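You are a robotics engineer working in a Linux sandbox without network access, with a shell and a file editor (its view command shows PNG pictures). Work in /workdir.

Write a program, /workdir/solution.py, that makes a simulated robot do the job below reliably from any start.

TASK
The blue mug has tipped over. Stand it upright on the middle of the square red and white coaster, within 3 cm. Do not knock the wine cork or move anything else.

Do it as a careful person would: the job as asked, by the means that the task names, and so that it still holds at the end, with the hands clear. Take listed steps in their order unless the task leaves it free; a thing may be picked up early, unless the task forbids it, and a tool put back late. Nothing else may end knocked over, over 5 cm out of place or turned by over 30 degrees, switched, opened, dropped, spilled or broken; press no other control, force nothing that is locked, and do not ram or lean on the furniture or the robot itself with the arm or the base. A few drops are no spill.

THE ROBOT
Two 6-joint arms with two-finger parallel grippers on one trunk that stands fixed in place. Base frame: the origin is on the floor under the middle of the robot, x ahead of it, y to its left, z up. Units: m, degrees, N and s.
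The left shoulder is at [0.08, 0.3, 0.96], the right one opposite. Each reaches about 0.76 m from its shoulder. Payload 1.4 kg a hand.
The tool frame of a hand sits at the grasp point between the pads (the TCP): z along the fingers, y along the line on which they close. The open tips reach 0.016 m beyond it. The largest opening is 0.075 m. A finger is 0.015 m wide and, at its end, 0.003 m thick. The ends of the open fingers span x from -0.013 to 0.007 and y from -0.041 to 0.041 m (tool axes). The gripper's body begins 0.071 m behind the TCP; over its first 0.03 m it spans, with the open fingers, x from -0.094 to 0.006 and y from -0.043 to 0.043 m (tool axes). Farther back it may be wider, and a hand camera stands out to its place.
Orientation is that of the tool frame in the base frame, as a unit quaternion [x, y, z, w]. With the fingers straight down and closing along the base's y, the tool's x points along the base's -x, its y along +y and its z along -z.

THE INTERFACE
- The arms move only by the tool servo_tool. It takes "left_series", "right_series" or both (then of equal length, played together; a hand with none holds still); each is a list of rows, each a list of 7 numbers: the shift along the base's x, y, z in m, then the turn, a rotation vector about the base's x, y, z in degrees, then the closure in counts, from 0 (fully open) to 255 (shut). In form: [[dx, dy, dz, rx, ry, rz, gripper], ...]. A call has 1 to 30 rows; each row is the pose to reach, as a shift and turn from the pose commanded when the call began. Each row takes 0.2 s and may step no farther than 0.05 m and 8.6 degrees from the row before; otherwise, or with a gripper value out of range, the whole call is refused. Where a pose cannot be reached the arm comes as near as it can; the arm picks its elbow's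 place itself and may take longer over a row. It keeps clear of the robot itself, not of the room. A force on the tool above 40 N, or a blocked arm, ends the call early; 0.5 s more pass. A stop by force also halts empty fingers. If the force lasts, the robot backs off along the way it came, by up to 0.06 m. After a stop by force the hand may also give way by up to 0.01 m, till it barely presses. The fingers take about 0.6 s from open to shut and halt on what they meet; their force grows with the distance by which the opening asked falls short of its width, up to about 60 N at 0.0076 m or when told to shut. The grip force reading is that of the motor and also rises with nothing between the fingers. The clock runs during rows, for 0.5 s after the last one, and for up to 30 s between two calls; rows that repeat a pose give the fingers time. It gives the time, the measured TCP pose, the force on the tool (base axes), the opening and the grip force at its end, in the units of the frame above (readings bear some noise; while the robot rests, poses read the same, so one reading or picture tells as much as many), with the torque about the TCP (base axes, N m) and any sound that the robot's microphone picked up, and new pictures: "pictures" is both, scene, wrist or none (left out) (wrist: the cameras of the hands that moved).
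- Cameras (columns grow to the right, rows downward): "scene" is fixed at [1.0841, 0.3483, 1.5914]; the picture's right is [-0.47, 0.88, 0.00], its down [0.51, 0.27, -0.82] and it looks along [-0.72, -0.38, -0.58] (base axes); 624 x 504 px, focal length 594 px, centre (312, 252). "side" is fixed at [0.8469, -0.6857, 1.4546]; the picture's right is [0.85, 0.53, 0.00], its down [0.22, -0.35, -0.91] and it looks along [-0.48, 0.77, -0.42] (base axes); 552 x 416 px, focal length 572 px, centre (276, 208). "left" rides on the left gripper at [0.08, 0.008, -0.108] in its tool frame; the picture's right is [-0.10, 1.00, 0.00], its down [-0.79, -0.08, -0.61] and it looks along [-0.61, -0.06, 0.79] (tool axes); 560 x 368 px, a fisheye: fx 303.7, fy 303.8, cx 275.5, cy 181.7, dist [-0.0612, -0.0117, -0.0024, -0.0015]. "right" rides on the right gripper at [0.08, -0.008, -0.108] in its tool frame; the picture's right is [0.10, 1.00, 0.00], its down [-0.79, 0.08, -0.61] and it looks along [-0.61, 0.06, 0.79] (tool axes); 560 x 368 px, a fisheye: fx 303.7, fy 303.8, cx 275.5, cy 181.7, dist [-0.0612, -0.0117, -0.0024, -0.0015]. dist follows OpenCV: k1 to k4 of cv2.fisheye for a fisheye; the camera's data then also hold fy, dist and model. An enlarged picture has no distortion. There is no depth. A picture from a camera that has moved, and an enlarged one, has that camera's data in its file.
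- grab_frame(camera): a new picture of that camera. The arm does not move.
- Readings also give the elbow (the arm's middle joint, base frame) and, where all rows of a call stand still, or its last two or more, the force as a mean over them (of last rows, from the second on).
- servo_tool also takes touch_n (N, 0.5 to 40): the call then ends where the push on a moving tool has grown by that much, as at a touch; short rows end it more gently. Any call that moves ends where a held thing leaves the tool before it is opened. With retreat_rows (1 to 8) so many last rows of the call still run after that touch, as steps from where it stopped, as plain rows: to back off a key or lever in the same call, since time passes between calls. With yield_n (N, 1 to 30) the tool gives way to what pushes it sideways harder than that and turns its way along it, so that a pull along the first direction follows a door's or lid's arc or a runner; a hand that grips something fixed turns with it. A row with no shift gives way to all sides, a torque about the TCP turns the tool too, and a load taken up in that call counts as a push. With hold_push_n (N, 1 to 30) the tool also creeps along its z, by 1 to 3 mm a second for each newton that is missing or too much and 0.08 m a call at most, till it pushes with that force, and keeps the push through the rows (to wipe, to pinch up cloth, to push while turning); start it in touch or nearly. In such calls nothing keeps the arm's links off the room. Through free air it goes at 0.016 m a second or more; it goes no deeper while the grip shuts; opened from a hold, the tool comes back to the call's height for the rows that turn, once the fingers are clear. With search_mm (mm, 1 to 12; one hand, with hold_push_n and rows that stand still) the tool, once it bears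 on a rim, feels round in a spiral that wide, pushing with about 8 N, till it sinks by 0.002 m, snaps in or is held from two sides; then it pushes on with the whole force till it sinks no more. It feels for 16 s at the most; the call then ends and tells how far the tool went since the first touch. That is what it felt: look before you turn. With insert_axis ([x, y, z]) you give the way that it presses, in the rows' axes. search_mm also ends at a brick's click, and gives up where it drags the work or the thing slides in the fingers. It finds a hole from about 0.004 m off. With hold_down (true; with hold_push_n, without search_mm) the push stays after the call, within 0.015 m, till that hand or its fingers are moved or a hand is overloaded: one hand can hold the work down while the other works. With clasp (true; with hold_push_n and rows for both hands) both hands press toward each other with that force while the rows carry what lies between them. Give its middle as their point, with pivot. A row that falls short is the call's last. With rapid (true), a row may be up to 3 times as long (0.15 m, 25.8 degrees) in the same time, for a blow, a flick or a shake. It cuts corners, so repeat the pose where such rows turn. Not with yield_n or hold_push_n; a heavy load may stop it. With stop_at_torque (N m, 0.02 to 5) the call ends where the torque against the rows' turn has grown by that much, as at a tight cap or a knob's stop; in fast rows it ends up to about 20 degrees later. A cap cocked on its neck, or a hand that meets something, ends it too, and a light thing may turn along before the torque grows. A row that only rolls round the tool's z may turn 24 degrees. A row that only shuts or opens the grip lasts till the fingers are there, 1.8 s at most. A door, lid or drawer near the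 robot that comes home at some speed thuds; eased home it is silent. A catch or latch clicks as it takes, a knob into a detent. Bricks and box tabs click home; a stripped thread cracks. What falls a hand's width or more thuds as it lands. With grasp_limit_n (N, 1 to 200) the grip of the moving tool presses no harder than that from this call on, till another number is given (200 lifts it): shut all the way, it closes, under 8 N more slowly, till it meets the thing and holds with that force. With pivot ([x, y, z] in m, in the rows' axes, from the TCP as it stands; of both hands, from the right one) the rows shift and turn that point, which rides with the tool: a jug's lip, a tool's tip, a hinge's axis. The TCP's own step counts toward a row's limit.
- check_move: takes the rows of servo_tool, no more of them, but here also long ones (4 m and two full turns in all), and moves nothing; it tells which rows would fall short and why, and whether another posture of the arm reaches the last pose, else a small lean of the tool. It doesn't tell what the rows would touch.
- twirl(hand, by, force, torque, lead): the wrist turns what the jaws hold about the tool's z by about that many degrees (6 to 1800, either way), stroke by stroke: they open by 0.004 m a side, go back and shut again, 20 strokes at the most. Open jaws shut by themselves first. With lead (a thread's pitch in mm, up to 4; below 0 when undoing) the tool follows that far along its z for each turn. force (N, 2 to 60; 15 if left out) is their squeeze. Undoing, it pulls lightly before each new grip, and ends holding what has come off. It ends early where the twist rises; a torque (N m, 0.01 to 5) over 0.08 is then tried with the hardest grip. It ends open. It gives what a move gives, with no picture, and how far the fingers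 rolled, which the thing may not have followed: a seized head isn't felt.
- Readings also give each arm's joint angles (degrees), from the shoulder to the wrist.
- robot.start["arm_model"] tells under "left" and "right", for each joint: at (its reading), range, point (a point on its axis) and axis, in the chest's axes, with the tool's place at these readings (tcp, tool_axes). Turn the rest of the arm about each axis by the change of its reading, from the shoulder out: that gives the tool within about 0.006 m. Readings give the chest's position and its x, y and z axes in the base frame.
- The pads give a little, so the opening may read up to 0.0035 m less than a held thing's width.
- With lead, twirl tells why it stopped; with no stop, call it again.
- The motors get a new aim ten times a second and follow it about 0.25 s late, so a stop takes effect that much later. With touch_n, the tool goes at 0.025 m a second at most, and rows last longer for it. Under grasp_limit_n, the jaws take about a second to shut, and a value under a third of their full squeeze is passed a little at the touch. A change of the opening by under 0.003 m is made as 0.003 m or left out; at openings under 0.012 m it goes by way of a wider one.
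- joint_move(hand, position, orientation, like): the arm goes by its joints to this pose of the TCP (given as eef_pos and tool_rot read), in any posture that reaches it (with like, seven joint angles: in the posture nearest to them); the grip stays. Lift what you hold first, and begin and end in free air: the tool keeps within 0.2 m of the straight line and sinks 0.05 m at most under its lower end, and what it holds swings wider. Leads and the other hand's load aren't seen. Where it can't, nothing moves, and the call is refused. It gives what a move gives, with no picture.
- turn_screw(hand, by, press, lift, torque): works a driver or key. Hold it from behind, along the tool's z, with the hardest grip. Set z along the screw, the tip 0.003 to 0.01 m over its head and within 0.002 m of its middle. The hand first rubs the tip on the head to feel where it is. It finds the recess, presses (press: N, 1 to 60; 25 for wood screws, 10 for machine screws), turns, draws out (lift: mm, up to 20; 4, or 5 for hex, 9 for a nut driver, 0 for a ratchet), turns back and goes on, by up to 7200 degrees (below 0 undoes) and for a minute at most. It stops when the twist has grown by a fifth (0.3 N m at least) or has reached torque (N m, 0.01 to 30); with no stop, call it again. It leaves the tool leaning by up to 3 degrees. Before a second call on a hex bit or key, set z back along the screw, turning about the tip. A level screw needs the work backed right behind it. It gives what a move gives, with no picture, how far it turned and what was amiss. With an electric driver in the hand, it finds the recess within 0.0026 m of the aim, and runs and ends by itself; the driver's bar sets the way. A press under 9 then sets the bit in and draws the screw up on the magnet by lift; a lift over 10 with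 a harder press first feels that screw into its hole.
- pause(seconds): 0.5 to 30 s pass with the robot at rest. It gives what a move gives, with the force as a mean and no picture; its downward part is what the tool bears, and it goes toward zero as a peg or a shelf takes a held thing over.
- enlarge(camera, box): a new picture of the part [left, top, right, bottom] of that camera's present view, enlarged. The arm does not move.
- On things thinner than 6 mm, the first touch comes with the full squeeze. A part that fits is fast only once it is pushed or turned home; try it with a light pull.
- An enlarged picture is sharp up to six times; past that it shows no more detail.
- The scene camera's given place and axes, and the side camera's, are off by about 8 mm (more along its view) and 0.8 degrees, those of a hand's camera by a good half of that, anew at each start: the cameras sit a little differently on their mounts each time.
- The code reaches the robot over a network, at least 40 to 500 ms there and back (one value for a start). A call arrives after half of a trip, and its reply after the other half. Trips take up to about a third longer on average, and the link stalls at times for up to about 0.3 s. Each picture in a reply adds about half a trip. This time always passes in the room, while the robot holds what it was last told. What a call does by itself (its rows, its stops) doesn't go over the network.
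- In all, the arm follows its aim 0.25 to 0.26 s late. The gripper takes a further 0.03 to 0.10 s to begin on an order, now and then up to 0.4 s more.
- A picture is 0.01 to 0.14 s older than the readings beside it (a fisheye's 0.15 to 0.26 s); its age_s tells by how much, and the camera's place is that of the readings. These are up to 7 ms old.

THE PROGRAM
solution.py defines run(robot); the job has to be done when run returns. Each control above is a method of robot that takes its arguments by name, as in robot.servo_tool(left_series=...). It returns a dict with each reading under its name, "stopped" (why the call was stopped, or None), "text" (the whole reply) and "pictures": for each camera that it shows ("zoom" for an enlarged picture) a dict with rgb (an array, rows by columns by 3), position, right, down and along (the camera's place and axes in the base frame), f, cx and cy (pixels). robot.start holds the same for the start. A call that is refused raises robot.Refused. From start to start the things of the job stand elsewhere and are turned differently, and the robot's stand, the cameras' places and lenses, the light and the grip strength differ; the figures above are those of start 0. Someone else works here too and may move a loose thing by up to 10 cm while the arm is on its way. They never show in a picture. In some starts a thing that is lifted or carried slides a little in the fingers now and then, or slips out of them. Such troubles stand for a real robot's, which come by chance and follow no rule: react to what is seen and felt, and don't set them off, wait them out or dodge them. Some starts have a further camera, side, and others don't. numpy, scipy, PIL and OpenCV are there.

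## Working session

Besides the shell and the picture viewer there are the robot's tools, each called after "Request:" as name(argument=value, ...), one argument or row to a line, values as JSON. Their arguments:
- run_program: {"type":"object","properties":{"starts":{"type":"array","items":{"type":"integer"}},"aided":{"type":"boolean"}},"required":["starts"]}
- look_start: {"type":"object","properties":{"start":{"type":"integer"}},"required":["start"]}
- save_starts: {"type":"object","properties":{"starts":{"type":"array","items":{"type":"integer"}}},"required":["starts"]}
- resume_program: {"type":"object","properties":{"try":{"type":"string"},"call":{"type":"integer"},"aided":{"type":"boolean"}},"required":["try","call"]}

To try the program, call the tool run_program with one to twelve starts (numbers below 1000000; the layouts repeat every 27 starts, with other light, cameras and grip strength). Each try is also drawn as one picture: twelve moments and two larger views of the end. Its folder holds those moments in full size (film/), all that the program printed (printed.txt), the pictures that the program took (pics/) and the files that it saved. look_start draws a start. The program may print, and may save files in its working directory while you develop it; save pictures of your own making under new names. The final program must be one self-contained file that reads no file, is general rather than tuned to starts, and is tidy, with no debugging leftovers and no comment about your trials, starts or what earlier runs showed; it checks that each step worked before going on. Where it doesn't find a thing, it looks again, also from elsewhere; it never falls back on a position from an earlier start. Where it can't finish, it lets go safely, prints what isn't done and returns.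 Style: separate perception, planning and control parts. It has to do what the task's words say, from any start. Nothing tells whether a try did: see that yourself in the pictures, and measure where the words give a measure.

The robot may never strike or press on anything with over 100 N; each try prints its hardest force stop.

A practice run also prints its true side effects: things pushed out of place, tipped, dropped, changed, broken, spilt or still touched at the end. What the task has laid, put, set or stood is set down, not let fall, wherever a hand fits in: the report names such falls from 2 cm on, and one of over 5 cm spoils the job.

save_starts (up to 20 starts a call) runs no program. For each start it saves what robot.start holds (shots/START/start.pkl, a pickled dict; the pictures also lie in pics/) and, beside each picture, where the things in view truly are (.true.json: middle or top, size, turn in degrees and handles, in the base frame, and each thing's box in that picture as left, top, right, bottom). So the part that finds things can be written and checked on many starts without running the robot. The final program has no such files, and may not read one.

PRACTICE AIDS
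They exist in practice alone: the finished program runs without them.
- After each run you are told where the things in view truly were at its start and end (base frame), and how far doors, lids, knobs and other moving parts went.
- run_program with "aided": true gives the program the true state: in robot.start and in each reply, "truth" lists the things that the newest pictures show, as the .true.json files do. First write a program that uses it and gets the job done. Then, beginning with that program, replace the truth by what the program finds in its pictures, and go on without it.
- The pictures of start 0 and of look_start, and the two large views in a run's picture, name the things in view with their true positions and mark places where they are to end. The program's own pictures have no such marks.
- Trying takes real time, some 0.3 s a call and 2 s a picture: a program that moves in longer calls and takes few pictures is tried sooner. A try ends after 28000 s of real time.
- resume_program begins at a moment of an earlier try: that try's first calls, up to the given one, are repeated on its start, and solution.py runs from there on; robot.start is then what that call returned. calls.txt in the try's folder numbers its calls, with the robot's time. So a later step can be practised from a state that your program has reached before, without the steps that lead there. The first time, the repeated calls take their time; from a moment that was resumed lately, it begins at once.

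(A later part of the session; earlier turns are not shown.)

```bash
cd /workdir && cat parts/0_head.py parts/1_*.py parts/3_*.py
```

```text
"""Stand the tipped blue mug upright on the middle of the red and white coaster.

The mug is wider than the jaws, so a hand pinches its wall at the rim, turns it
upright low over the counter and sets it down. A mug whose mouth faces away is
first pushed round. The other hand's camera and the fixed cameras watch. Units
are metres and radians, in the base frame.
"""
from contextlib import suppress
from copy import copy
from dataclasses import dataclass
from itertools import combinations, product

import cv2
import numpy as np
from scipy.optimize import least_squares
from scipy.spatial.transform import Rotation

COUNTER = 0.90
MUG_RADIUS, MUG_HEIGHT = 0.039, 0.095
COASTER_SIDE, COASTER_THICKNESS = 0.094, 0.002
CORK_RADIUS, CORK_HEIGHT = 0.011, 0.038
BOTTLE_RADIUS, BOTTLE_SHOULDER, BOTTLE_NECK, BOTTLE_HEIGHT = 0.038, 0.22, 0.016, 0.30
FRUIT_RADIUS, FRUIT_TOP, BOARD_THICKNESS = 0.04, 0.08, 0.022
MAX_OPENING, FINGERTIP = 0.075, 0.016
HANDS = ("left", "right")
UP = np.array([0.0, 0.0, 1.0])
# ======================================================================
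# Geometry
# ======================================================================

def unit(v):
    v = np.asarray(v, float)
    return v / np.linalg.norm(v, axis=-1, keepdims=True)


def turn(axis, angle):
    """Rotation matrices about the x (0), y (1) or z (2) axis."""
    angle = np.asarray(angle, float)
    i, j = (axis + 1) % 3, (axis + 2) % 3
    R = np.zeros(angle.shape + (3, 3))
    R[..., axis, axis] = 1
    R[..., i, i] = R[..., j, j] = np.cos(angle)
    R[..., j, i] = np.sin(angle)
    R[..., i, j] = -np.sin(angle)
    return R


def from_rotvec(v):
    return Rotation.from_rotvec(v).as_matrix()


def to_rotvec(R):
    return Rotation.from_matrix(R).as_rotvec()


def best_turn(vectors, targets):
    """The rotation that takes vectors nearest to their targets."""
    U, _, V = np.linalg.svd(targets.T @ vectors)
    return U @ np.diag([1, 1, np.linalg.det(U @ V)]) @ V


def frame(z, x):
    """The rotation with this z axis whose x axis lies nearest to x."""
    z = unit(z)
    x = unit(np.asarray(x, float) - z * np.dot(x, z))
    return np.column_stack([x, np.cross(z, x), z])


def pose(R, p):
    R, p = np.asarray(R, float), np.asarray(p, float)
    T = np.zeros(np.broadcast_shapes(R.shape[:-2], p.shape[:-1]) + (4, 4))
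    T[..., :3, :3], T[..., :3, 3], T[..., 3, 3] = R, p, 1
    return T


def shifted(T, offset):
    return pose(T[..., :3, :3], T[..., :3, 3] + offset)


def apply(T, points):
    return points @ np.swapaxes(T[..., :3, :3], -1, -2) + T[..., None, :3, 3]


def nudged(T, change):
    """A pose shifted by change[:3] and turned about its own origin by change[3:]."""
    return pose(from_rotvec(change[3:]) @ T[:3, :3], T[:3, 3] + change[:3])


def change_between(A, B):
    """The nudge that takes pose A to pose B."""
    return np.r_[B[:3, 3] - A[:3, 3], to_rotvec(B[:3, :3] @ A[:3, :3].T)]


def between(A, B, shares):
    """Poses at these shares of the straight way from A to B."""
    shares = np.asarray(shares, float)[:, None]
    R = from_rotvec(shares * to_rotvec(B[:3, :3] @ A[:3, :3].T)) @ A[:3, :3]
    return pose(R, A[:3, 3] + shares * (B[:3, 3] - A[:3, 3]))


def gap(A, B):
    """Distance and angle between two poses."""
    return np.linalg.norm(change_between(A, B).reshape(2, 3), axis=1)


def radial(angle):
    return turn(2, angle)[..., 0]


def circle(radius, z, count):
    return radius * radial(np.linspace(0, 2 * np.pi, count, endpoint=False)) + z * UP


# The mug's frame: origin in the middle of its foot, z toward the mouth, x toward the handle.
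MUG_TAPER, FOOT_RADIUS, FOOT_ROUNDING = 0.016, 0.033, 0.0045
HANDLE_DROOP = np.radians(26)
HANDLE_HALF_WIDTHS = np.array([0.0036, 0.006, 0.0036])
HANDLE_LINE = np.array([[0.040, 0, 0.079], [0.049, 0, 0.083], [0.060, 0, 0.079], [0.069, 0, 0.069],
                        [0.072, 0, 0.056], [0.069, 0, 0.042], [0.062, 0, 0.028], [0.052, 0, 0.019],
                        [0.040, 0, 0.014]])
MUG_BALLS = np.vstack(
    [np.column_stack([circle(radius - 0.002, z, 16), np.full(16, 0.002)])
     for radius, z in ((0.036, 0.002), (0.038, 0.047), (MUG_RADIUS, 0.093))]
    + [np.column_stack([HANDLE_LINE[1:-1], np.full(7, 0.005)])])
END_OVER_END = pose(turn(0, np.pi), UP * MUG_HEIGHT)


def mug_middle(mug):
    return mug[..., :3, 3] + mug[..., :3, 2] * MUG_HEIGHT / 2


def mug_tilt(mug):
    return np.arccos(np.clip(mug[2, 2], -1, 1))


def mug_height(mug):
    """Height of the mug's lowest point over the counter."""
    return (apply(mug, MUG_BALLS[:, :3])[..., 2] - MUG_BALLS[:, 3]).min(-1) - COUNTER


def at_height(mug, height):
    return shifted(mug, np.asarray(height - mug_height(mug))[..., None] * UP)


def hand_balls(opening):
    """The hand with its camera as balls (x, y, z, radius) in the tool frame."""
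    half = opening / 2
    finger = [(0.0, 0.012, 0.004), (-0.002, -0.008, 0.007), (-0.018, -0.008, 0.007),
              (-0.004, -0.03, 0.009), (-0.034, -0.03, 0.009),
              (-0.005, -0.056, 0.011), (-0.045, -0.056, 0.011), (-0.083, -0.056, 0.011)]
    balls = [(x, side * (half + r), z, r) for x, z, r in finger for side in (-1, 1)]
    balls += [(x, y, -0.076, 0.012) for x in (-0.082, -0.044, -0.006) for y in (-0.032, 0, 0.032)]
    balls += [(-0.044, 0, z, 0.032) for z in (-0.1, -0.13, -0.16, -0.185)]
    balls += [(-0.08, 0, -0.1, 0.018), (0.095, 0, -0.125, 0.018),
              (0.06, 0, -0.125, 0.008), (0.02, 0, -0.125, 0.008)]
    return np.array(balls)


class Kinematics:
    """One arm: base yaw, shoulder, elbow, wrist pitch, wrist yaw and roll.

    The joint values count from the posture with the upper arm vertical and the
    rest of the arm pointing ahead.
    """
    JOINTS = [0, 1, 3, 4, 5, 6]
    ZERO = np.array([0.0, 0, 90, 0, 90, 0])
    AXES = np.eye(3)[[2, 1, 1, 1, 2, 0]]

    def __init__(self, start, hand):
        model = start["arm_model"][hand]
        T, points, axes = pose(np.eye(3), start["chest position"]), [], []
        for joint, zero in zip(self.JOINTS, self.ZERO):
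            point, axis = np.array(model["point"][joint]), unit(model["axis"][joint])
            points.append(apply(T, point[None])[0])
            axes.append(T[:3, :3] @ axis)
            R = from_rotvec(axis * np.radians(zero - model["at"][joint]))
            T = T @ pose(R, point - R @ point)
        tool = T @ pose(np.array(model["tool_axes"]).T, model["tcp"])
        wrist = np.array([points[4][0], points[0][1], points[3][2]])
        self.signs = np.sign(np.sum(np.array(axes) * self.AXES, axis=1))
        self.base = np.array([points[0][0], points[0][1], points[1][2]])
        self.shoulder_offset = points[1][0] - points[0][0]
        self.upper_arm = points[2][2] - points[1][2]
        self.forearm = (points[3] - points[2]) * [1, 0, 1]
        self.link = wrist[0] - points[3][0]
        self.tool_axes = np.round(tool[:3, :3])
        self.wrist_in_tool = self.tool_axes.T @ (wrist - tool[:3, 3])
        ends = np.radians(np.array(model["range"])[self.JOINTS].T - self.ZERO) * self.signs
        self.low, self.high = ends.min(0), ends.max(0)

    def chain(self, q):
        """The tool's pose, the joints' places and the wrist link's rotation."""
        q = np.asarray(q, float)
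        yaw = turn(2, q[..., 0])
        upper = yaw @ turn(1, q[..., 1])
        fore = upper @ turn(1, q[..., 2])
        link = fore @ turn(1, q[..., 3])
        R = link @ turn(2, q[..., 4]) @ turn(0, q[..., 5]) @ self.tool_axes
        shoulder = self.base + yaw[..., 0] * self.shoulder_offset
        elbow = shoulder + upper[..., 2] * self.upper_arm
        knuckle = elbow + fore @ self.forearm
        wrist = knuckle + link[..., 0] * self.link
        return pose(R, wrist - R @ self.wrist_in_tool), (shoulder, elbow, knuckle, wrist), link

    def forward(self, q):
        return self.chain(q)[0]

    def inverse(self, T):
        """Joint values for tool poses, and how much reach is left over."""
        R = T[..., :3, :3]
        wrist = T[..., :3, 3] + R @ self.wrist_in_tool - self.base
        base_yaw = np.arctan2(wrist[..., 1], wrist[..., 0])
        local = turn(2, -base_yaw) @ R
        yaw = np.arcsin(np.clip(local[..., 1, 2], -1, 1))
        pitch = np.arctan2(-local[..., 2, 2], local[..., 0, 2])
        out = np.hypot(wrist[..., 0], wrist[..., 1]) - self.shoulder_offset - self.link * np.cos(pitch)
        rise = wrist[..., 2] + self.link * np.sin(pitch)
        a, b, span = self.upper_arm, np.linalg.norm(self.forearm), np.hypot(out, rise)
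        c = np.clip(span, 0.05, a + b)
        shoulder = np.arctan2(out, rise) - np.arccos(np.clip((a * a + c * c - b * b) / (2 * a * c), -1, 1))
        elbow = (np.arcsin(np.clip((a * a + b * b - c * c) / (2 * a * b), -1, 1))
                 + np.arctan2(self.forearm[2], self.forearm[0]))
        rest = np.swapaxes(turn(1, pitch) @ turn(2, yaw), -1, -2) @ local @ self.tool_axes.T
        roll = np.arctan2(rest[..., 2, 1], rest[..., 1, 1])
        return np.stack([base_yaw, shoulder, elbow, pitch - shoulder - elbow, yaw, roll], -1), a + b - span

    def margin(self, q):
        return np.minimum(q - self.low, self.high - q).min(-1)

    def balls(self, q, opening):
        """The whole arm as balls: their middles and their radii."""
        tool, (shoulder, elbow, knuckle, wrist), link = self.chain(q)
        hand = hand_balls(opening)
        links = [wrist + link[..., 2] * 0.055, (wrist + knuckle) / 2 + link[..., 2] * 0.03]
        links += [knuckle + (elbow - knuckle) * s for s in np.linspace(0, 1, 6)]
        links += [elbow + (shoulder - elbow) * s for s in (0.2, 0.4, 0.6)]
        radii = [0.04, 0.04, 0.045, 0.035, 0.035, 0.04, 0.045, 0.055, 0.045, 0.04, 0.04]
        return (np.concatenate([apply(tool, hand[:, :3]), np.stack(links, -2)], -2),
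                np.concatenate([hand[:, 3], radii]))
# ======================================================================
# Planning
# ======================================================================

PINCH_DEPTH, PINCH_SPAN = 0.028, 0.042
FINGER_WEDGE = np.radians(40)
ENTRY_OPENING, RELEASE_OPENING, SHOVE_OPENING = 0.048, 0.036, 0.003
CARRY_HEIGHT = 0.024
HANDLE_SHARE = 0.019
REACH_RESERVE = 0.012
DROOP = pose(turn(1, np.radians(10)), np.zeros(3))
TOO_COSTLY = 100.0


@dataclass
class Approach:
    """An empty hand's way to the mug: a joint path to where it looks, then the tool's poses from there on."""
    hand: str
    opening: float
    path: np.ndarray
    poses: np.ndarray


@dataclass
class Pinch:
    """A hold on the rim: the way to it, the tool's pose in the mug's frame, and if it serves to the end."""
    approach: Approach
    grip: np.ndarray
    reaches_goal: bool


@dataclass
class Shove:
    """A push that slews the lying mug: the way to its beginning, and the tool's poses along it."""
    approach: Approach
    poses: np.ndarray


def lookout(kin, target):
    """Joint values that raise a hand and show its camera the counter round a target."""
    away = np.asarray(target) - kin.base[:2]
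    shoulder, elbow, pitch = (np.interp(np.linalg.norm(away), [0.42, 0.69, 0.93], values)
                              for values in ([-20, 0, 0], [0, -27, -32], [82, 81, 78]))
    return np.array([np.arctan2(away[1], away[0]), *np.radians([shoulder, elbow, pitch, 0, 0])])


def off_centre(mug, coaster):
    """How far the mug's axis, or its middle with the handle, is from the coaster's middle."""
    middles = apply(mug, np.array([[0, 0, 0], [HANDLE_SHARE, 0, 0]]))
    return np.linalg.norm(middles[:, :2] - coaster, axis=1).max()


def rim_grip(angle, lean, side):
    """The tool's pose in the mug's frame for a pinch at this angle round the rim.

    The tool leans about its closing line. What the wedge-shaped finger has inside
    the mug is centred on the wall, and kept narrow enough to lie against it.
    """
    outward = radial(angle)
    across = np.cross(side * outward, -UP)
    z = -UP * np.cos(lean) - across * np.sin(lean)
    x = np.cross(side * outward, z)
    tip = FINGERTIP * z
    slopes = np.tan(lean), np.tan(min(lean - FINGER_WEDGE, 0))
    spread = slopes[0] - slopes[1]
    depth = min(PINCH_DEPTH, PINCH_SPAN / spread)
    middle = tip @ across + depth * np.mean(slopes) + 0.0033 * np.sin(lean) * min(spread, 1)
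    p = outward * (MUG_RADIUS - 0.005) - across * middle + UP * (MUG_HEIGHT - depth - tip[2])
    return pose(np.column_stack([x, side * outward, z]), p)


def pinch_depth(grip):
    """How far past the rim the fingertips are."""
    return MUG_HEIGHT - grip[..., 2, 3] - FINGERTIP * grip[..., 2, 2]


def drawn_out(grip, clearance):
    """The grip moved back along the finger's wedge until the tips are this clear of the rim."""
    back = grip[..., :3, :3] @ [-np.sin(FINGER_WEDGE / 2), 0, -np.cos(FINGER_WEDGE / 2)]
    length = (pinch_depth(grip) + clearance) / np.maximum(back[..., 2], 0.5)
    return shifted(grip, back * length[..., None])


def approach_poses(mug, grip):
    """The tool's poses on the way in: for a first look, before the mouth, and at the pinch."""
    look = shifted(mug @ drawn_out(grip, 0.032), UP * 0.03 * (1 - mug[2, 2]))
    return np.stack([look, mug @ drawn_out(grip, 0.012), mug @ grip], -3)


def room(middles, radii, posts):
    """Least distance from balls to upright cylinders (x, y, radius, top)."""
    least = np.full(middles.shape[:-2], 1.0)
    for x, y, radius, top in posts:
        out, over = np.hypot(middles[..., 0] - x, middles[..., 1] - y) - radius, middles[..., 2] - top
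        distance = np.hypot(np.maximum(out, 0), np.maximum(over, 0)) + np.minimum(np.maximum(out, over), 0)
        least = np.minimum(least, (distance - radii).min(-1))
    return least


def tightness(margin, ample):
    """A cost that is nothing where a margin is ample and too much where it is used up."""
    return 0.4 * np.maximum(ample - margin, 0) ** 2 / (ample * np.maximum(margin, ample / 1000))


def posture_cost(kin, q, opening, posts, ample=0.055):
    """How tight a posture is. The arm's thick parts also keep above low things such as the board."""
    middles, radii = kin.balls(q, opening)
    heights = middles[..., 2] - radii - COUNTER
    return (tightness(kin.margin(q), np.radians(20))
            + tightness(heights.min(-1) - 0.003, 0.03)
            + tightness(heights[..., radii > 0.03].min(-1) - BOARD_THICKNESS, 0.01)
            + 4 * tightness(room(middles, radii, posts) - 0.006, ample))


def tool_cost(kin, tools, opening, posts, reserve=0.0):
    q, spare = kin.inverse(tools)
    return posture_cost(kin, q, opening, posts) + tightness(spare - reserve, 0.05 - reserve)


def holding_cost(kin, mugs, grip, posts):
    load = room(apply(mugs, MUG_BALLS[:, :3]), MUG_BALLS[:, 3], posts)
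    return tool_cost(kin, mugs @ grip, 0.008, posts) + 4 * tightness(load - 0.002, 0.05)


def mug_posts(mug):
    """The mug as an obstacle."""
    balls = apply(mug, MUG_BALLS[:, :3])
    axis = apply(mug, np.outer([0.01, 0.0475, 0.085], UP))
    radius = MUG_RADIUS - 0.012 * (1 - abs(mug[2, 2]))
    return ([(x, y, radius, balls[:, 2].max()) for x, y, _ in axis]
            + [(x, y, 0.005, z + 0.005) for x, y, z in apply(mug, HANDLE_LINE)])


def best_stand(kin, grip, spot, posts):
    """The easiest way for this grip to stand the mug at a spot, and its cost.

    The mug is set a little off toward the side without the handle, so that it
    is central both with and without it.
    """
    swings = np.radians(np.arange(-100, 101, 10))
    away = np.arctan2(spot[1] - kin.base[1], spot[0] - kin.base[0])
    yaws = away + swings - np.arctan2(grip[1, 2], grip[0, 2])
    mugs = pose(turn(2, yaws), np.append(spot, COUNTER) - radial(yaws) * HANDLE_SHARE / 3)
    low = holding_cost(kin, mugs, grip, posts)
    high = tool_cost(kin, mugs @ drawn_out(grip, 0.02), RELEASE_OPENING, posts)
    cost = np.maximum(low, high) + 0.1 * swings ** 2
    return mugs[np.argmin(cost)], cost.min()


def plan_transit(kin, start, end, opening, posts):
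    """The freest joint path for the empty hand, straight or bowed, and whether it is clear."""
    s = np.linspace(0, 1, 41)[:, None]
    bows = np.random.default_rng(0).normal(size=(400, 2, 6)) * np.radians([10, 16, 14, 18, 12, 12])
    bows *= np.linspace(0, 1.5, len(bows))[:, None, None]
    paths = (start + s * (end - start)
             + bows[:, :1] * np.sin(np.pi * s) + 0.5 * bows[:, 1:] * np.sin(2 * np.pi * s))
    cost = posture_cost(kin, paths, opening, posts, ample=0.09)
    best = np.argmin(cost[:, 1:].mean(1) + 0.1 * np.abs(np.diff(paths, axis=1)).sum((1, 2)))
    return paths[best], cost[best, 3:].max() < TOO_COSTLY


def plan_approach(arm, poses, opening, layout):
    """The arm's way to the first of these poses and on through the others, or None if it isn't clear."""
    path, clear = plan_transit(arm.kin, arm.q, arm.kin.inverse(poses[0])[0], opening,
                               layout.posts + mug_posts(layout.mug))
    return Approach(arm.hand, opening, path, poses[1:]) if clear else None


def rim_grips(mug):
    """All pinches that keep clear of the handle, and how awkward each is."""
    lying = mug_tilt(mug) > np.radians(45)
    top = np.arctan2(mug[2, 1], mug[2, 0]) if lying else 0.0
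    options = [(offset, lean, side) for offset in np.radians(np.arange(-180, 180, 15))
               for lean in np.radians([0, 10, 20, 30, 35, 40, 45, 50, 55, 60, 65]) for side in (1, -1)
               if np.cos(top + offset) < np.cos(np.radians(50))]
    grips = np.array([rim_grip(top + offset, lean, side) for offset, lean, side in options])
    offsets, leans, _ = np.array(options).T
    return grips, (((leans - np.radians(30)) / np.radians(35)) ** 2 + lying * 0.6 * offsets ** 2
                   + 150 * (PINCH_DEPTH - pinch_depth(grips)))


def plan_pinch(arms, layout):
    """The best pinch that either arm has a clear way to, or None. It allows for the held mug's droop."""
    grips, awkward = rim_grips(layout.mug)
    approaches = approach_poses(layout.mug, grips)
    options = []
    for arm in arms:
        costs = awkward + tool_cost(arm.kin, approaches, ENTRY_OPENING, layout.posts, REACH_RESERVE).max(-1)
        for i in np.argsort(costs)[:40]:
            if costs[i] < TOO_COSTLY:
                stand, drooped = (best_stand(arm.kin, grip, layout.coaster, layout.posts)[1]
                                  for grip in (grips[i], grips[i] @ DROOP))
                cost = costs[i] + min(stand, 20.0) + min(drooped, 4.0) / 2
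                options.append((cost, arm, i, stand < TOO_COSTLY))
    for _, arm, i, reaches_goal in sorted(options, key=lambda option: option[0])[:20]:
        approach = plan_approach(arm, approaches[i], ENTRY_OPENING, layout)
        if approach:
            return Pinch(approach, grips[i], reaches_goal)
    return None


def slewing(mug, end, sense):
    """The lying mug's poses, and the fingertips' places, as one end of it is pushed round the other."""
    lever = end * unit(mug[:3, 2] * [1, 1, 0])
    pivot = mug_middle(mug) - lever * MUG_HEIGHT / 2
    tip = lever * (MUG_HEIGHT - 0.018) - sense * np.cross(UP, lever) * (MUG_RADIUS + 0.008) + UP * 0.005
    angles = np.radians(np.arange(-15, 46, 10))
    turns = turn(2, sense * np.maximum(angles, 0))
    return pose(turns, pivot - turns @ pivot) @ mug, pivot + turn(2, sense * angles) @ tip


def slewing_cost(arms, mugs, layout):
    """What speaks against a slewing: a mouth that is still turned away, a tight or an unknown way."""
    before_mouth = mug_middle(mugs) + 0.2 * mugs[:, :3, 2]
    remote = np.min([np.linalg.norm(before_mouth - arm.kin.base, axis=1) for arm in arms], axis=0)
    balls = apply(mugs[-3:], MUG_BALLS[:, :3])
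    return (100 * (remote[-1] - remote[0]) + 10 * (1 - layout.bareness(balls).mean())
            + 4 * tightness(room(balls, MUG_BALLS[:, 3], layout.posts).min() - 0.01, 0.05)
            + 4 * tightness(balls[..., 0].min() - layout.front, 0.05))


def shove_options(kin, mugs, tips, posts):
    """The tool's poses along a push for each way in which the fingers may point, and what each costs."""
    away = np.arctan2(tips[0, 1] - kin.base[1], tips[0, 0] - kin.base[0])
    yaw, pitch, roll = np.radians(list(product(range(-45, 46, 15), range(25, 80, 5), range(-90, 91, 45)))).T
    turns = (turn(2, away + yaw) @ turn(1, pitch) @ turn(0, roll) @ kin.tool_axes)[:, None]
    tools = pose(turns, tips - FINGERTIP * turns[..., 2])
    hand = hand_balls(SHOVE_OPENING)
    from_middle = np.abs(apply(np.linalg.inv(mugs) @ tools, hand[:, :3]) - UP * MUG_HEIGHT / 2)
    rubbing = tightness(room(from_middle, hand[:, 3], [(0, 0, MUG_RADIUS, MUG_HEIGHT / 2)]) + 0.006, 0.005)
    over_board = shifted(tools, -UP * BOARD_THICKNESS)
    return tools, (tool_cost(kin, over_board, SHOVE_OPENING, posts, REACH_RESERVE) + rubbing).max(-1)


def plan_shove(arms, layout):
    """The push that best turns a lying mug's mouth toward an arm, or None."""
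    if abs(layout.mug[2, 2]) > 0.5:
        return None
    options = []
    for arm, end, sense in product(arms, (1, -1), (1, -1)):
        mugs, tips = slewing(layout.mug, end, sense)
        tools, costs = shove_options(arm.kin, mugs, tips, layout.posts)
        costs += slewing_cost(arms, mugs, layout)
        options += [(costs[i], arm, tools[i]) for i in np.argsort(costs)[:3] if costs[i] < TOO_COSTLY / 2]
    for _, arm, tools in sorted(options, key=lambda option: option[0]):
        approach = plan_approach(arm, shifted(tools[0], np.outer([0.08, 0.06], UP)), SHOVE_OPENING, layout)
        if approach:
            return Shove(approach, tools)
    return None


def carry_path(start, end, bow, height):
    """Mug poses from start to over end, low over the counter and bowed to one side."""
    s = np.linspace(0, 1, 25)
    A, B = (pose(T[:3, :3], mug_middle(T)) for T in (start, end))
    aside = np.cross(UP, unit(B[:3, 3] - A[:3, 3] + [1e-6, 0, 0]))
    mugs = shifted(between(A, B, s), np.outer(bow * np.sin(np.pi * s), aside))
    mugs = shifted(mugs, -mugs[:, :3, 2] * MUG_HEIGHT / 2)
    return at_height(mugs, CARRY_HEIGHT + (height - CARRY_HEIGHT) * np.minimum(1, 3 * np.sin(np.pi * s)))


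def path_cost(kin, mugs, grip, layout):
    """What a way costs; it may begin as tight as it has to, but not twist the arm round."""
    cost = holding_cost(kin, mugs, grip, layout.posts)
    cost = np.where(cost <= cost[0], np.minimum(cost, 10.0), cost)
    jump = np.abs(np.diff(kin.inverse(mugs @ grip)[0], axis=0)).max()
    unknown = 1 - layout.bareness(mug_middle(mugs))
    return (cost.max() + cost.mean()) / 2 + 2 * unknown.mean() + TOO_COSTLY * (jump > np.radians(25))


def plan_delivery(kin, grip, layout):
    """The mug's poses on the best way to hover over the coaster, or None."""
    end, cost = best_stand(kin, grip, layout.coaster, layout.posts)
    ways = [(carry_path(layout.mug, end, bow, height), 5 * abs(bow) + 30 * (height - CARRY_HEIGHT))
            for bow in (0, -0.03, 0.03, -0.06, 0.06, -0.1, 0.1) for height in (CARRY_HEIGHT, 0.06)]
    costs = [path_cost(kin, mugs, grip, layout) + extra for mugs, extra in ways]
    return ways[np.argmin(costs)][0] if max(cost, min(costs)) < TOO_COSTLY else None


def plan_righting(kin, grip, layout):
    """The mug's poses as it is turned upright over a bare spot well inside the counter, or None."""
    spots = counter_grid(0.02).reshape(-1, 3)[:, :2]
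    away = np.linalg.norm(spots - mug_middle(layout.mug)[:2], axis=1)
    to_go = np.linalg.norm(spots - layout.coaster, axis=1)
    drawbacks = (3 * (away + to_go) + 0.5 * (to_go < 0.09) + 5 * (1 - layout.bareness(spots))
                 + 3 * tightness(spots[:, 0] - layout.front - 0.03, 0.11))
    best, least = None, TOO_COSTLY
    for i in np.argsort(drawbacks)[:300]:
        if drawbacks[i] >= least:
            break
        end, cost = best_stand(kin, grip, spots[i], layout.posts)
        if drawbacks[i] + cost < least:
            mugs = carry_path(layout.mug, end, 0, CARRY_HEIGHT)
            cost += drawbacks[i] + path_cost(kin, mugs, grip, layout)
            if cost < least:
                best, least = mugs, cost
    return best


def strides(mugs):
    """A way cut into parts short enough to check the hold between them."""
    steps = np.array([gap(A, B) for A, B in zip(mugs, mugs[1:])]).sum(0)
    return np.array_split(mugs[1:], int(np.ceil(max(steps[0] / 0.075, steps[1] / np.radians(35), 1))))
```

```bash
cd /workdir && cat parts/4_*.py parts/5_*.py; cat trace_run.py
```

```text
# ======================================================================
# Control
# ======================================================================

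class Arm:
    """Drives one arm along joint paths, making up for its friction and its sag.

    The bias is what the hand's camera has shown the tool's reading to be off by.
    """
    DEAD_BAND = np.radians([0.15, 0.5, 0.5, 0.35, 0.25, 0.3])
    ROW_TIME, ROW_TURN = 0.2, np.radians(6.0)
    GRIP_FORCES = (4, 16, 200)

    def __init__(self, robot, hand):
        self.robot, self.hand = robot, hand
        self.kin = Kinematics(robot.start, hand)
        self.reply = robot.start
        self.closure = 0
        self.bias = np.zeros(6)
        self.rebase()

    @property
    def reading(self):
        R = Rotation.from_quat(self.reply[self.hand + "_tool_rot"]).as_matrix()
        return pose(R, self.reply[self.hand + "_eef_pos"])

    @property
    def tool(self):
        return nudged(self.reading, self.bias)

    @property
    def q(self):
        return self.kin.inverse(self.tool)[0]

    @property
    def opening(self):
        return self.reply[self.hand + "_opening"]

    def calibrate(self, view):
        """Take over the correction that a view of this hand's camera has been given."""
        self.bias = change_between(self.reading, view.pose @ np.linalg.inv(view.read) @ self.reading)

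    def rebase(self):
        """Take the arm's present place for the one that is commanded."""
        self.aim = self.reading
        self.drag = np.zeros(6)

    def send(self, aims, **options):
        """One call through these commanded poses; False if it was stopped."""
        rows = [[float(v) for v in (*(T[:3, 3] - self.aim[:3, 3]),
                                    *np.degrees(to_rotvec(T[:3, :3] @ self.aim[:3, :3].T)))]
                + [self.closure] for T in aims]
        self.reply = self.robot.servo_tool(**{self.hand + "_series": rows}, pictures="none", **options)
        self.aim = aims[-1]
        if self.reply["stopped"]:
            self.rebase()
        return not self.reply["stopped"]

    def rows_to(self, start, end, speed):
        distance, angle = gap(start, end)
        count = int(np.ceil(max(distance / (speed * self.ROW_TIME), angle / self.ROW_TURN, 1e-6)))
        return list(between(start, end, np.arange(1, count + 1) / count))

    def pace(self, path, speed):
        """The joint path cut into steps of one row each."""
        tools = self.kin.forward(path)
        steps = np.array([gap(A, B) for A, B in zip(tools, tools[1:])])
        rows = np.maximum(steps[:, 0] / (speed * self.ROW_TIME), steps[:, 1] / self.ROW_TURN)
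        rows = np.maximum(rows, np.abs(np.diff(path, axis=0)).max(1) / self.ROW_TURN) / 0.8
        clock = np.concatenate([[0], np.cumsum(rows + 1e-6)])
        ticks = np.linspace(0, clock[-1], int(np.ceil(clock[-1])) + 1)[1:]
        return np.column_stack([np.interp(ticks, clock, joint) for joint in path.T])

    def follow(self, path, speed, stride=20):
        """Follow a joint path, measuring the sag anew after each stride of rows."""
        steps = self.pace(np.vstack([self.q, path]), speed)
        for part in np.array_split(steps, int(np.ceil(len(steps) / stride))):
            last = self.q
            sag = self.kin.inverse(self.aim)[0] - last - self.drag
            aims = [self.aim]
            for q in part:
                self.drag = np.clip(self.drag + 2 * (q - last), -self.DEAD_BAND, self.DEAD_BAND)
                command = np.clip(q + sag + self.drag, self.kin.low + 0.02, self.kin.high - 0.02)
                aims += self.rows_to(aims[-1], self.kin.forward(command), min(1.5 * speed, 0.24))
                last = q
            for first in range(1, len(aims), 30):
                if not self.send(aims[first:first + 30]):
                    return False
        return True

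    def move_line(self, target, speed, tolerance=None, tries=3):
        """Move the tool straight to a pose; with a tolerance, correct what is left over."""
        for _ in range(tries):
            line = between(self.tool, target, np.linspace(0, 1, 9)[1:])
            if not self.follow(self.kin.inverse(line)[0], speed):
                return False
            distance, angle = gap(self.tool, target)
            if tolerance is None or (distance < tolerance and angle < np.radians(2.5)):
                break
        return True

    def preset_opening(self, opening):
        """Have the fingers take this opening with the next move."""
        self.closure = int(round(255 * (1 - opening / MAX_OPENING)))

    def set_opening(self, opening):
        self.preset_opening(opening)
        return self.send([self.aim] * 3)

    def squeeze(self):
        """Shut the fingers with a force that grows by steps, so that the mug settles without a jerk."""
        self.preset_opening(0.0)
        return all(self.send([self.aim] * 2, grasp_limit_n=force) for force in self.GRIP_FORCES)
# ======================================================================
# The job
# ======================================================================

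ATTEMPTS = 12
SEARCH_TARGETS = [(0.55, 0.1), (0.5, 0.3), (0.55, -0.15), (0.72, 0.15), (0.42, 0.0)]
LOAD_SAG = 0.012
LEAST_DEPTH = 0.014
WALL_OPENINGS = 0.0015, 0.018


class Job:
    """Looks, picks the mug up, rights it, sets it on the coaster and looks again, until it stands there."""

    def __init__(self, robot):
        self.arms = {hand: Arm(robot, hand) for hand in HANDS}
        self.eyes = Eyes(robot)
        self.layout = None
        self.arm = None
        self.grip = None

    def do(self):
        """Gives what isn't done, or None when the job is."""
        places = self.eyes.first_glance()
        for arm in self.arms.values():
            arm.move_line(shifted(arm.tool, UP * 0.07), 0.15)
        for attempt in range(ATTEMPTS + 1):
            if not self.survey(places):
                return "the mug and the coaster could not both be found"
            places = [mug_middle(self.layout.mug)[:2], self.layout.coaster]
            fault = self.fault()
            if fault is None or attempt == ATTEMPTS:
                return fault
            if not self.handle_mug():
                places = [SEARCH_TARGETS[attempt % len(SEARCH_TARGETS)]]

    def handle_mug(self):
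        """Take the mug as far as one hold allows, or turn it so that it can be held; False with no plan."""
        arms = list(self.arms.values())
        if pinch := plan_pinch(arms, self.layout):
            if self.reach(pinch.approach) and self.pick_up(pinch):
                self.carry(pinch)
        elif shove := plan_shove(arms, self.layout):
            if self.reach(shove.approach):
                self.slew(shove)
        else:
            return False
        self.let_go()
        return True

    def fault(self):
        """What the latest survey shows to be amiss, or None."""
        mug = self.layout.mug
        if mug_tilt(mug) > np.radians(8):
            return "the mug does not stand upright"
        if off_centre(mug, self.layout.coaster) > 0.025:
            return "the mug stands, but not on the middle of the coaster"
        return None

    def survey(self, places):
        """Raise both hands and look, toward the given places first; True if enough was seen."""
        found = False
        for target in ([np.mean(places, axis=0)] if places else []) + SEARCH_TARGETS:
            posts = self.layout.posts + mug_posts(self.layout.mug) if self.layout else []
            for arm in self.arms.values():
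                end = lookout(arm.kin, target)
                if np.abs(end - arm.q).max() > np.radians(8):
                    arm.preset_opening(MAX_OPENING)
                    arm.follow(plan_transit(arm.kin, arm.q, end, MAX_OPENING, posts)[0], 0.2)
                    arm.bias = np.zeros(6)
            layout = self.eyes.survey()
            if layout:
                if self.layout:
                    layout.corks = layout.corks or self.layout.corks
                    layout.bottles = layout.bottles or self.layout.bottles
                    layout.fruit = layout.fruit or self.layout.fruit
                self.layout, found = layout, True
                if (layout.corks and layout.bottles) or self.fault() is None:
                    break
        return found

    def undisturbed(self, views, path):
        """Whether the mug still rests where it did and no cork has come near this joint path."""
        corks = self.layout.refresh_corks(views)
        free = room(*self.arm.kin.balls(path, ENTRY_OPENING), corks).min() > 0.04
        return not self.layout.refresh_mug(views) and free

    def sight(self, path):
        """Find the hand's true place by the resting mug; False if things aren't where they were."""
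        views = self.eyes.watch(self.arm.hand)
        if not self.undisturbed(views, path):
            return False
        own = self.eyes.own_view(self.arm)
        mug = fit_mug(self.layout.mug, KNOWN, views, own)
        if not shows_mug(own, mug):
            return False
        self.arm.calibrate(own)
        self.layout.mug = mug
        return True

    def reach(self, approach):
        """Bring a hand to the mug, looking out on the way; True if it has arrived."""
        arm = self.arm = self.arms[approach.hand]
        way_in = arm.kin.inverse(approach.poses)[0]
        arm.preset_opening(approach.opening)
        for first, last in ((1, 22), (22, 34)):
            if not arm.follow(approach.path[first:last], 0.15):
                return False
            if not self.undisturbed(self.eyes.watch(arm.hand), np.vstack([approach.path[last:], way_in])):
                return False
        if not (arm.follow(approach.path[last:], 0.1) and self.sight(way_in)):
            return False
        for target in approach.poses:
            for _ in range(3):
                if not (arm.move_line(target, 0.05, 0.003, tries=2) and self.sight(way_in)):
                    return False
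                if gap(arm.tool, target)[0] < 0.005:
                    break
            if gap(arm.tool, target)[0] > 0.010:
                return False
        return True

    def slew(self, shove):
        """Lower the fingers beside the lying mug, push it round, back off and rise."""
        arm = self.arm
        if arm.move_line(shove.poses[0], 0.05, 0.004):
            arm.follow(arm.kin.inverse(shove.poses[1:])[0], 0.04)
            arm.move_line(shifted(arm.tool, shove.poses[-2, :3, 3] - shove.poses[-1, :3, 3]), 0.06)
        arm.move_line(shifted(arm.tool, UP * 0.07), 0.08)

    def track(self):
        """Measure the held mug and the hand anew; gives the watching views, or None if the mug is gone."""
        arm = self.arm
        views = self.eyes.watch(arm.hand)
        mug, own = find_held_mug(arm.tool @ np.linalg.inv(self.grip), views, self.eyes.own_view(arm))
        if arm.opening < WALL_OPENINGS[0] or not shows_mug(own, mug):
            return None
        arm.calibrate(own)
        self.layout.mug, self.grip = mug, np.linalg.inv(mug) @ arm.tool
        return views

    def pick_up(self, pinch):
        """Shut the fingers and lift; True if the mug hangs in a sound pinch."""
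        arm = self.arm
        self.grip = pinch.grip
        if not (arm.squeeze() and WALL_OPENINGS[0] < arm.opening < WALL_OPENINGS[1]):
            return False
        rise = CARRY_HEIGHT + LOAD_SAG
        for _ in range(4):
            if not arm.move_line(shifted(arm.tool, UP * rise), 0.06) or self.track() is None:
                return False
            if pinch_depth(self.grip) < LEAST_DEPTH:
                return False
            rise = CARRY_HEIGHT - mug_height(self.layout.mug)
            if rise < 0.008:
                return True
        return False

    def convey(self, way):
        """Take the mug along a way, or until something has moved; False if the hold doesn't last."""
        arm, layout = self.arm, self.layout
        for part in strides(way):
            if not arm.follow(arm.kin.inverse(part @ self.grip)[0], 0.09):
                return False
            views = self.track()
            if views is None:
                return False
            if mug_tilt(part[-1]) < np.radians(10) and mug_height(part[-1]) < CARRY_HEIGHT + 0.005:
                if pinch_depth(self.grip) < LEAST_DEPTH:
                    return False
                if any([layout.refresh_coaster(views), layout.refresh_corks(views)]):
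                    break
        return True

    def carry(self, pinch):
        """Right the mug and bring it over the coaster, as far as the hold and the arm allow."""
        kin, layout = self.arm.kin, self.layout
        if mug_tilt(layout.mug) > np.radians(20) or not pinch.reaches_goal:
            way = plan_righting(kin, self.grip, layout)
            if way is None or not self.convey(way):
                return
        for _ in range(6):
            if off_centre(layout.mug, layout.coaster) < 0.019 and mug_tilt(layout.mug) < np.radians(4):
                return
            way = plan_delivery(kin, self.grip, layout)
            if way is None or not self.convey(way):
                return

    def set_down(self):
        """Lower what is held until it rests on what lies below."""
        arm = self.arm
        for _ in range(3):
            if arm.opening < WALL_OPENINGS[0]:
                return
            height = mug_height(arm.tool @ np.linalg.inv(self.grip))
            arm.move_line(shifted(arm.tool, -UP * max(height, 0.002)), 0.03)
            if self.track() is None or mug_height(self.layout.mug) < 0.006:
                return

    def let_go(self):
        """Set the mug down if it is held, open, and draw the fingers out of its mouth."""
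        arm = self.arm
        if arm is None:
            return
        if self.grip is not None:
            self.set_down()
            arm.set_opening(RELEASE_OPENING)
        mug = self.layout.mug
        grip = np.linalg.inv(mug) @ arm.tool
        if np.hypot(*grip[:2, 3]) < 0.07 and -0.02 < pinch_depth(grip) < 0.05:
            arm.move_line(mug @ drawn_out(grip, 0.025), 0.06)
        if mug_tilt(mug) > np.radians(45):
            arm.move_line(shifted(arm.tool, UP * 0.04), 0.08)
        self.arm = self.grip = None


def run(robot):
    job = Job(robot)
    try:
        undone = job.do()
    except robot.Refused as refusal:
        undone = f"the robot refused a call ({refusal})"
        with suppress(robot.Refused):
            job.let_go()
    print("The mug stands on the middle of the coaster." if undone is None else f"Not done: {undone}.")
"""diagnostics round the built program (aided runs only)"""
from spy import *
import importlib,io,contextlib
import built as S
def run(robot,hide_side=False,keep=False,fake=None,drop=None,resumed=False):
    if resumed:
        print(list(robot.start));st=dict(start(11),**robot.start);st['pictures']={};st['truth']=[]
        for c in('scene','side','left','right'):
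            g=robot.grab_frame(camera=c);st['pictures'][c]=g['pictures'][c];st['truth']+=g.get('truth',[])
        robot.start=st
    robot=Spy(robot,keep=keep,hide_side=hide_side);log=open('trace.txt','w');J=S.Job
    def P(*a): print(*a,file=log,flush=True)
    mm=lambda v:(np.asarray(v)*1000).round().astype(int).tolist()
    def state(job):
        T=true_mug(robot.T['mug']);s='t%.0f #%d true %s h%d tilt%d'%(robot.log[-1][3].get('time',0),robot.n,mm(T[:2,3]),S.mug_height(T)*1000,np.degrees(S.mug_tilt(T)))
        if job.layout is not None:
            M=job.layout.mug;s+=' err %s %s cerr %s'%(mm(S.mug_middle(M)-S.mug_middle(T)),np.degrees(S.to_rotvec(T[:3,:3].T@M[:3,:3])).round().astype(int).tolist(),mm(job.layout.coaster-robot.T['coaster']['centre'][:2]))
        if job.arm is not None:
            a=job.arm;s+=' bias %s open %.1f/%.0fN'%((a.bias*[1e3,1e3,1e3,57,57,57]).round().astype(int).tolist(),a.opening*1000,a.reply[a.hand+'_gripper_force'])
            b,r=a.kin.balls(a.q,a.opening);tp=true_posts(robot.T,o);s+=' room %d/%d'%(S.room(b,r,tp)*1000,S.room(S.apply(T,S.MUG_BALLS[:,:3]),S.MUG_BALLS[:,3],tp)*1000)
            if job.grip is not None:s+=' depth %d'%(S.pinch_depth(job.grip)*1000)
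        return s
    o=np.array(robot.T['wooden board']['centre'][:2])-[0.57,-0.37] if 'wooden board' in robot.T else np.array(robot.T['lemon']['centre'][:2])-[0.562,-0.31]
    stats={}
    def wrap(name):
        f=getattr(J,name)
        def g(self,*a):
            r=f(self,*a);stats[name]=stats.get(name,0)+1
            v='views' if isinstance(r,list) else r
            P(name,v,state(self))
            if name=='survey' and r:P('    steady',list(self.eyes.steady),'corks',[mm(c[:2]) for c in self.layout.corks],'true',mm(robot.T['wine cork']['centre'][:2]),'bottles',[mm(c[:2]-np.array(true_posts(robot.T,o)[0][:2])) for c in self.layout.bottles[::2]])
            if name in('reach','pick_up','convey') and not r:print('  ',name,'failed',state(self).split(' err')[0])
            return r
        setattr(J,name,g)
    for n in('survey','sight','reach','slew','track','pick_up','convey','carry','set_down','let_go'):wrap(n)
    if fake:   # the first survey reports a thing somewhere else: as if it were moved just after it
        sv=S.Eyes.survey;done=[];rng=np.random.default_rng(int(robot.T['coaster']['centre'][0]*1e3))
        def survey(self):
            L=sv(self)
            if not done:
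                done.append(1);what=fake if fake!='any' else ['mug','coaster','cork'][rng.integers(3)]
                a=rng.uniform(*((1.6,4.7) if what=='mug' else (-1.5,1.5)));d=rng.uniform(.02,.1)*np.array([np.cos(a),np.sin(a),0]);print('   fake',what,mm(d))
                if what=='mug':L.mug=S.shifted(L.mug,d)
                if what=='coaster':L.coaster=L.coaster+d[:2]
                if what=='cork':L.corks=[(x+d[0],y+d[1],r,t) for x,y,r,t in L.corks]
            return L
        S.Eyes.survey=survey
    if drop:   # the grip goes slack once, somewhere in the first carry
        rng=np.random.default_rng(500+int(robot.T['coaster']['centre'][1]*1e3)+drop[2]);left=[int(rng.integers(drop[0],drop[1]+1))];cv=J.convey;on=[0];raw=robot.r
        def convey(self,w):
            on[0]=1
            try:return cv(self,w)
            finally:on[0]=0
        J.convey=convey
        class Slack:
            def __getattr__(s,n):return getattr(raw,n)
            def servo_tool(s,**kw):
                if on[0]:
                    left[0]-=1
                    if left[0]==0:
                        k=[k for k in kw if k.endswith('series')][0];rows=[list(r) for r in kw[k]];i=int(rng.integers(max(len(rows)-3,1)))
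                        for r in rows[i:i+int(rng.integers(2,4))]:r[6]=185
                        kw[k]=rows+[rows[-1][:6]+[255]];print('   slack at call',robot.n+1,'row',i,'of',len(rows),'tilt',robot.T['mug']['tilt'])
                return raw.servo_tool(**kw)
        robot.r=Slack()
    pp=S.plan_pinch
    def plan(k,l):
        p=pp(k,l);P('pinch',p and (p.approach.hand,bool(p.reaches_goal),mm(p.grip[:3,3]),'lean',np.degrees(np.arccos(-p.grip[2,2])).round()));return p
    S.plan_pinch=plan
    for nm in('plan_delivery','plan_righting'):
        def mk(nm=nm,f=getattr(S,nm)):
            def g(kin,grip,layout):
                w=f(kin,grip,layout)
                if w is None:
                    P('   NONE',nm,'stand cost',S.best_stand(kin,grip,layout.coaster,layout.posts)[1]);print('   none',nm,robot.n)
                    pickle.dump((kin.__dict__,grip,layout.__dict__),open(f'none_{nm}_{robot.n}.pkl','wb'))
                return w
            return g
        setattr(S,nm,mk())
    try:S.run(robot)
    finally:
        robot.save();T=true_mug(robot.T['mug']);c=np.array(robot.T['coaster']['centre'][:2])
        print('RESULT axis',mm(T[:2,3]-c),'worst',mm(S.off_centre(T,c)),'tilt',robot.T['mug']['tilt'],'surveys',stats.get('survey'))
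```

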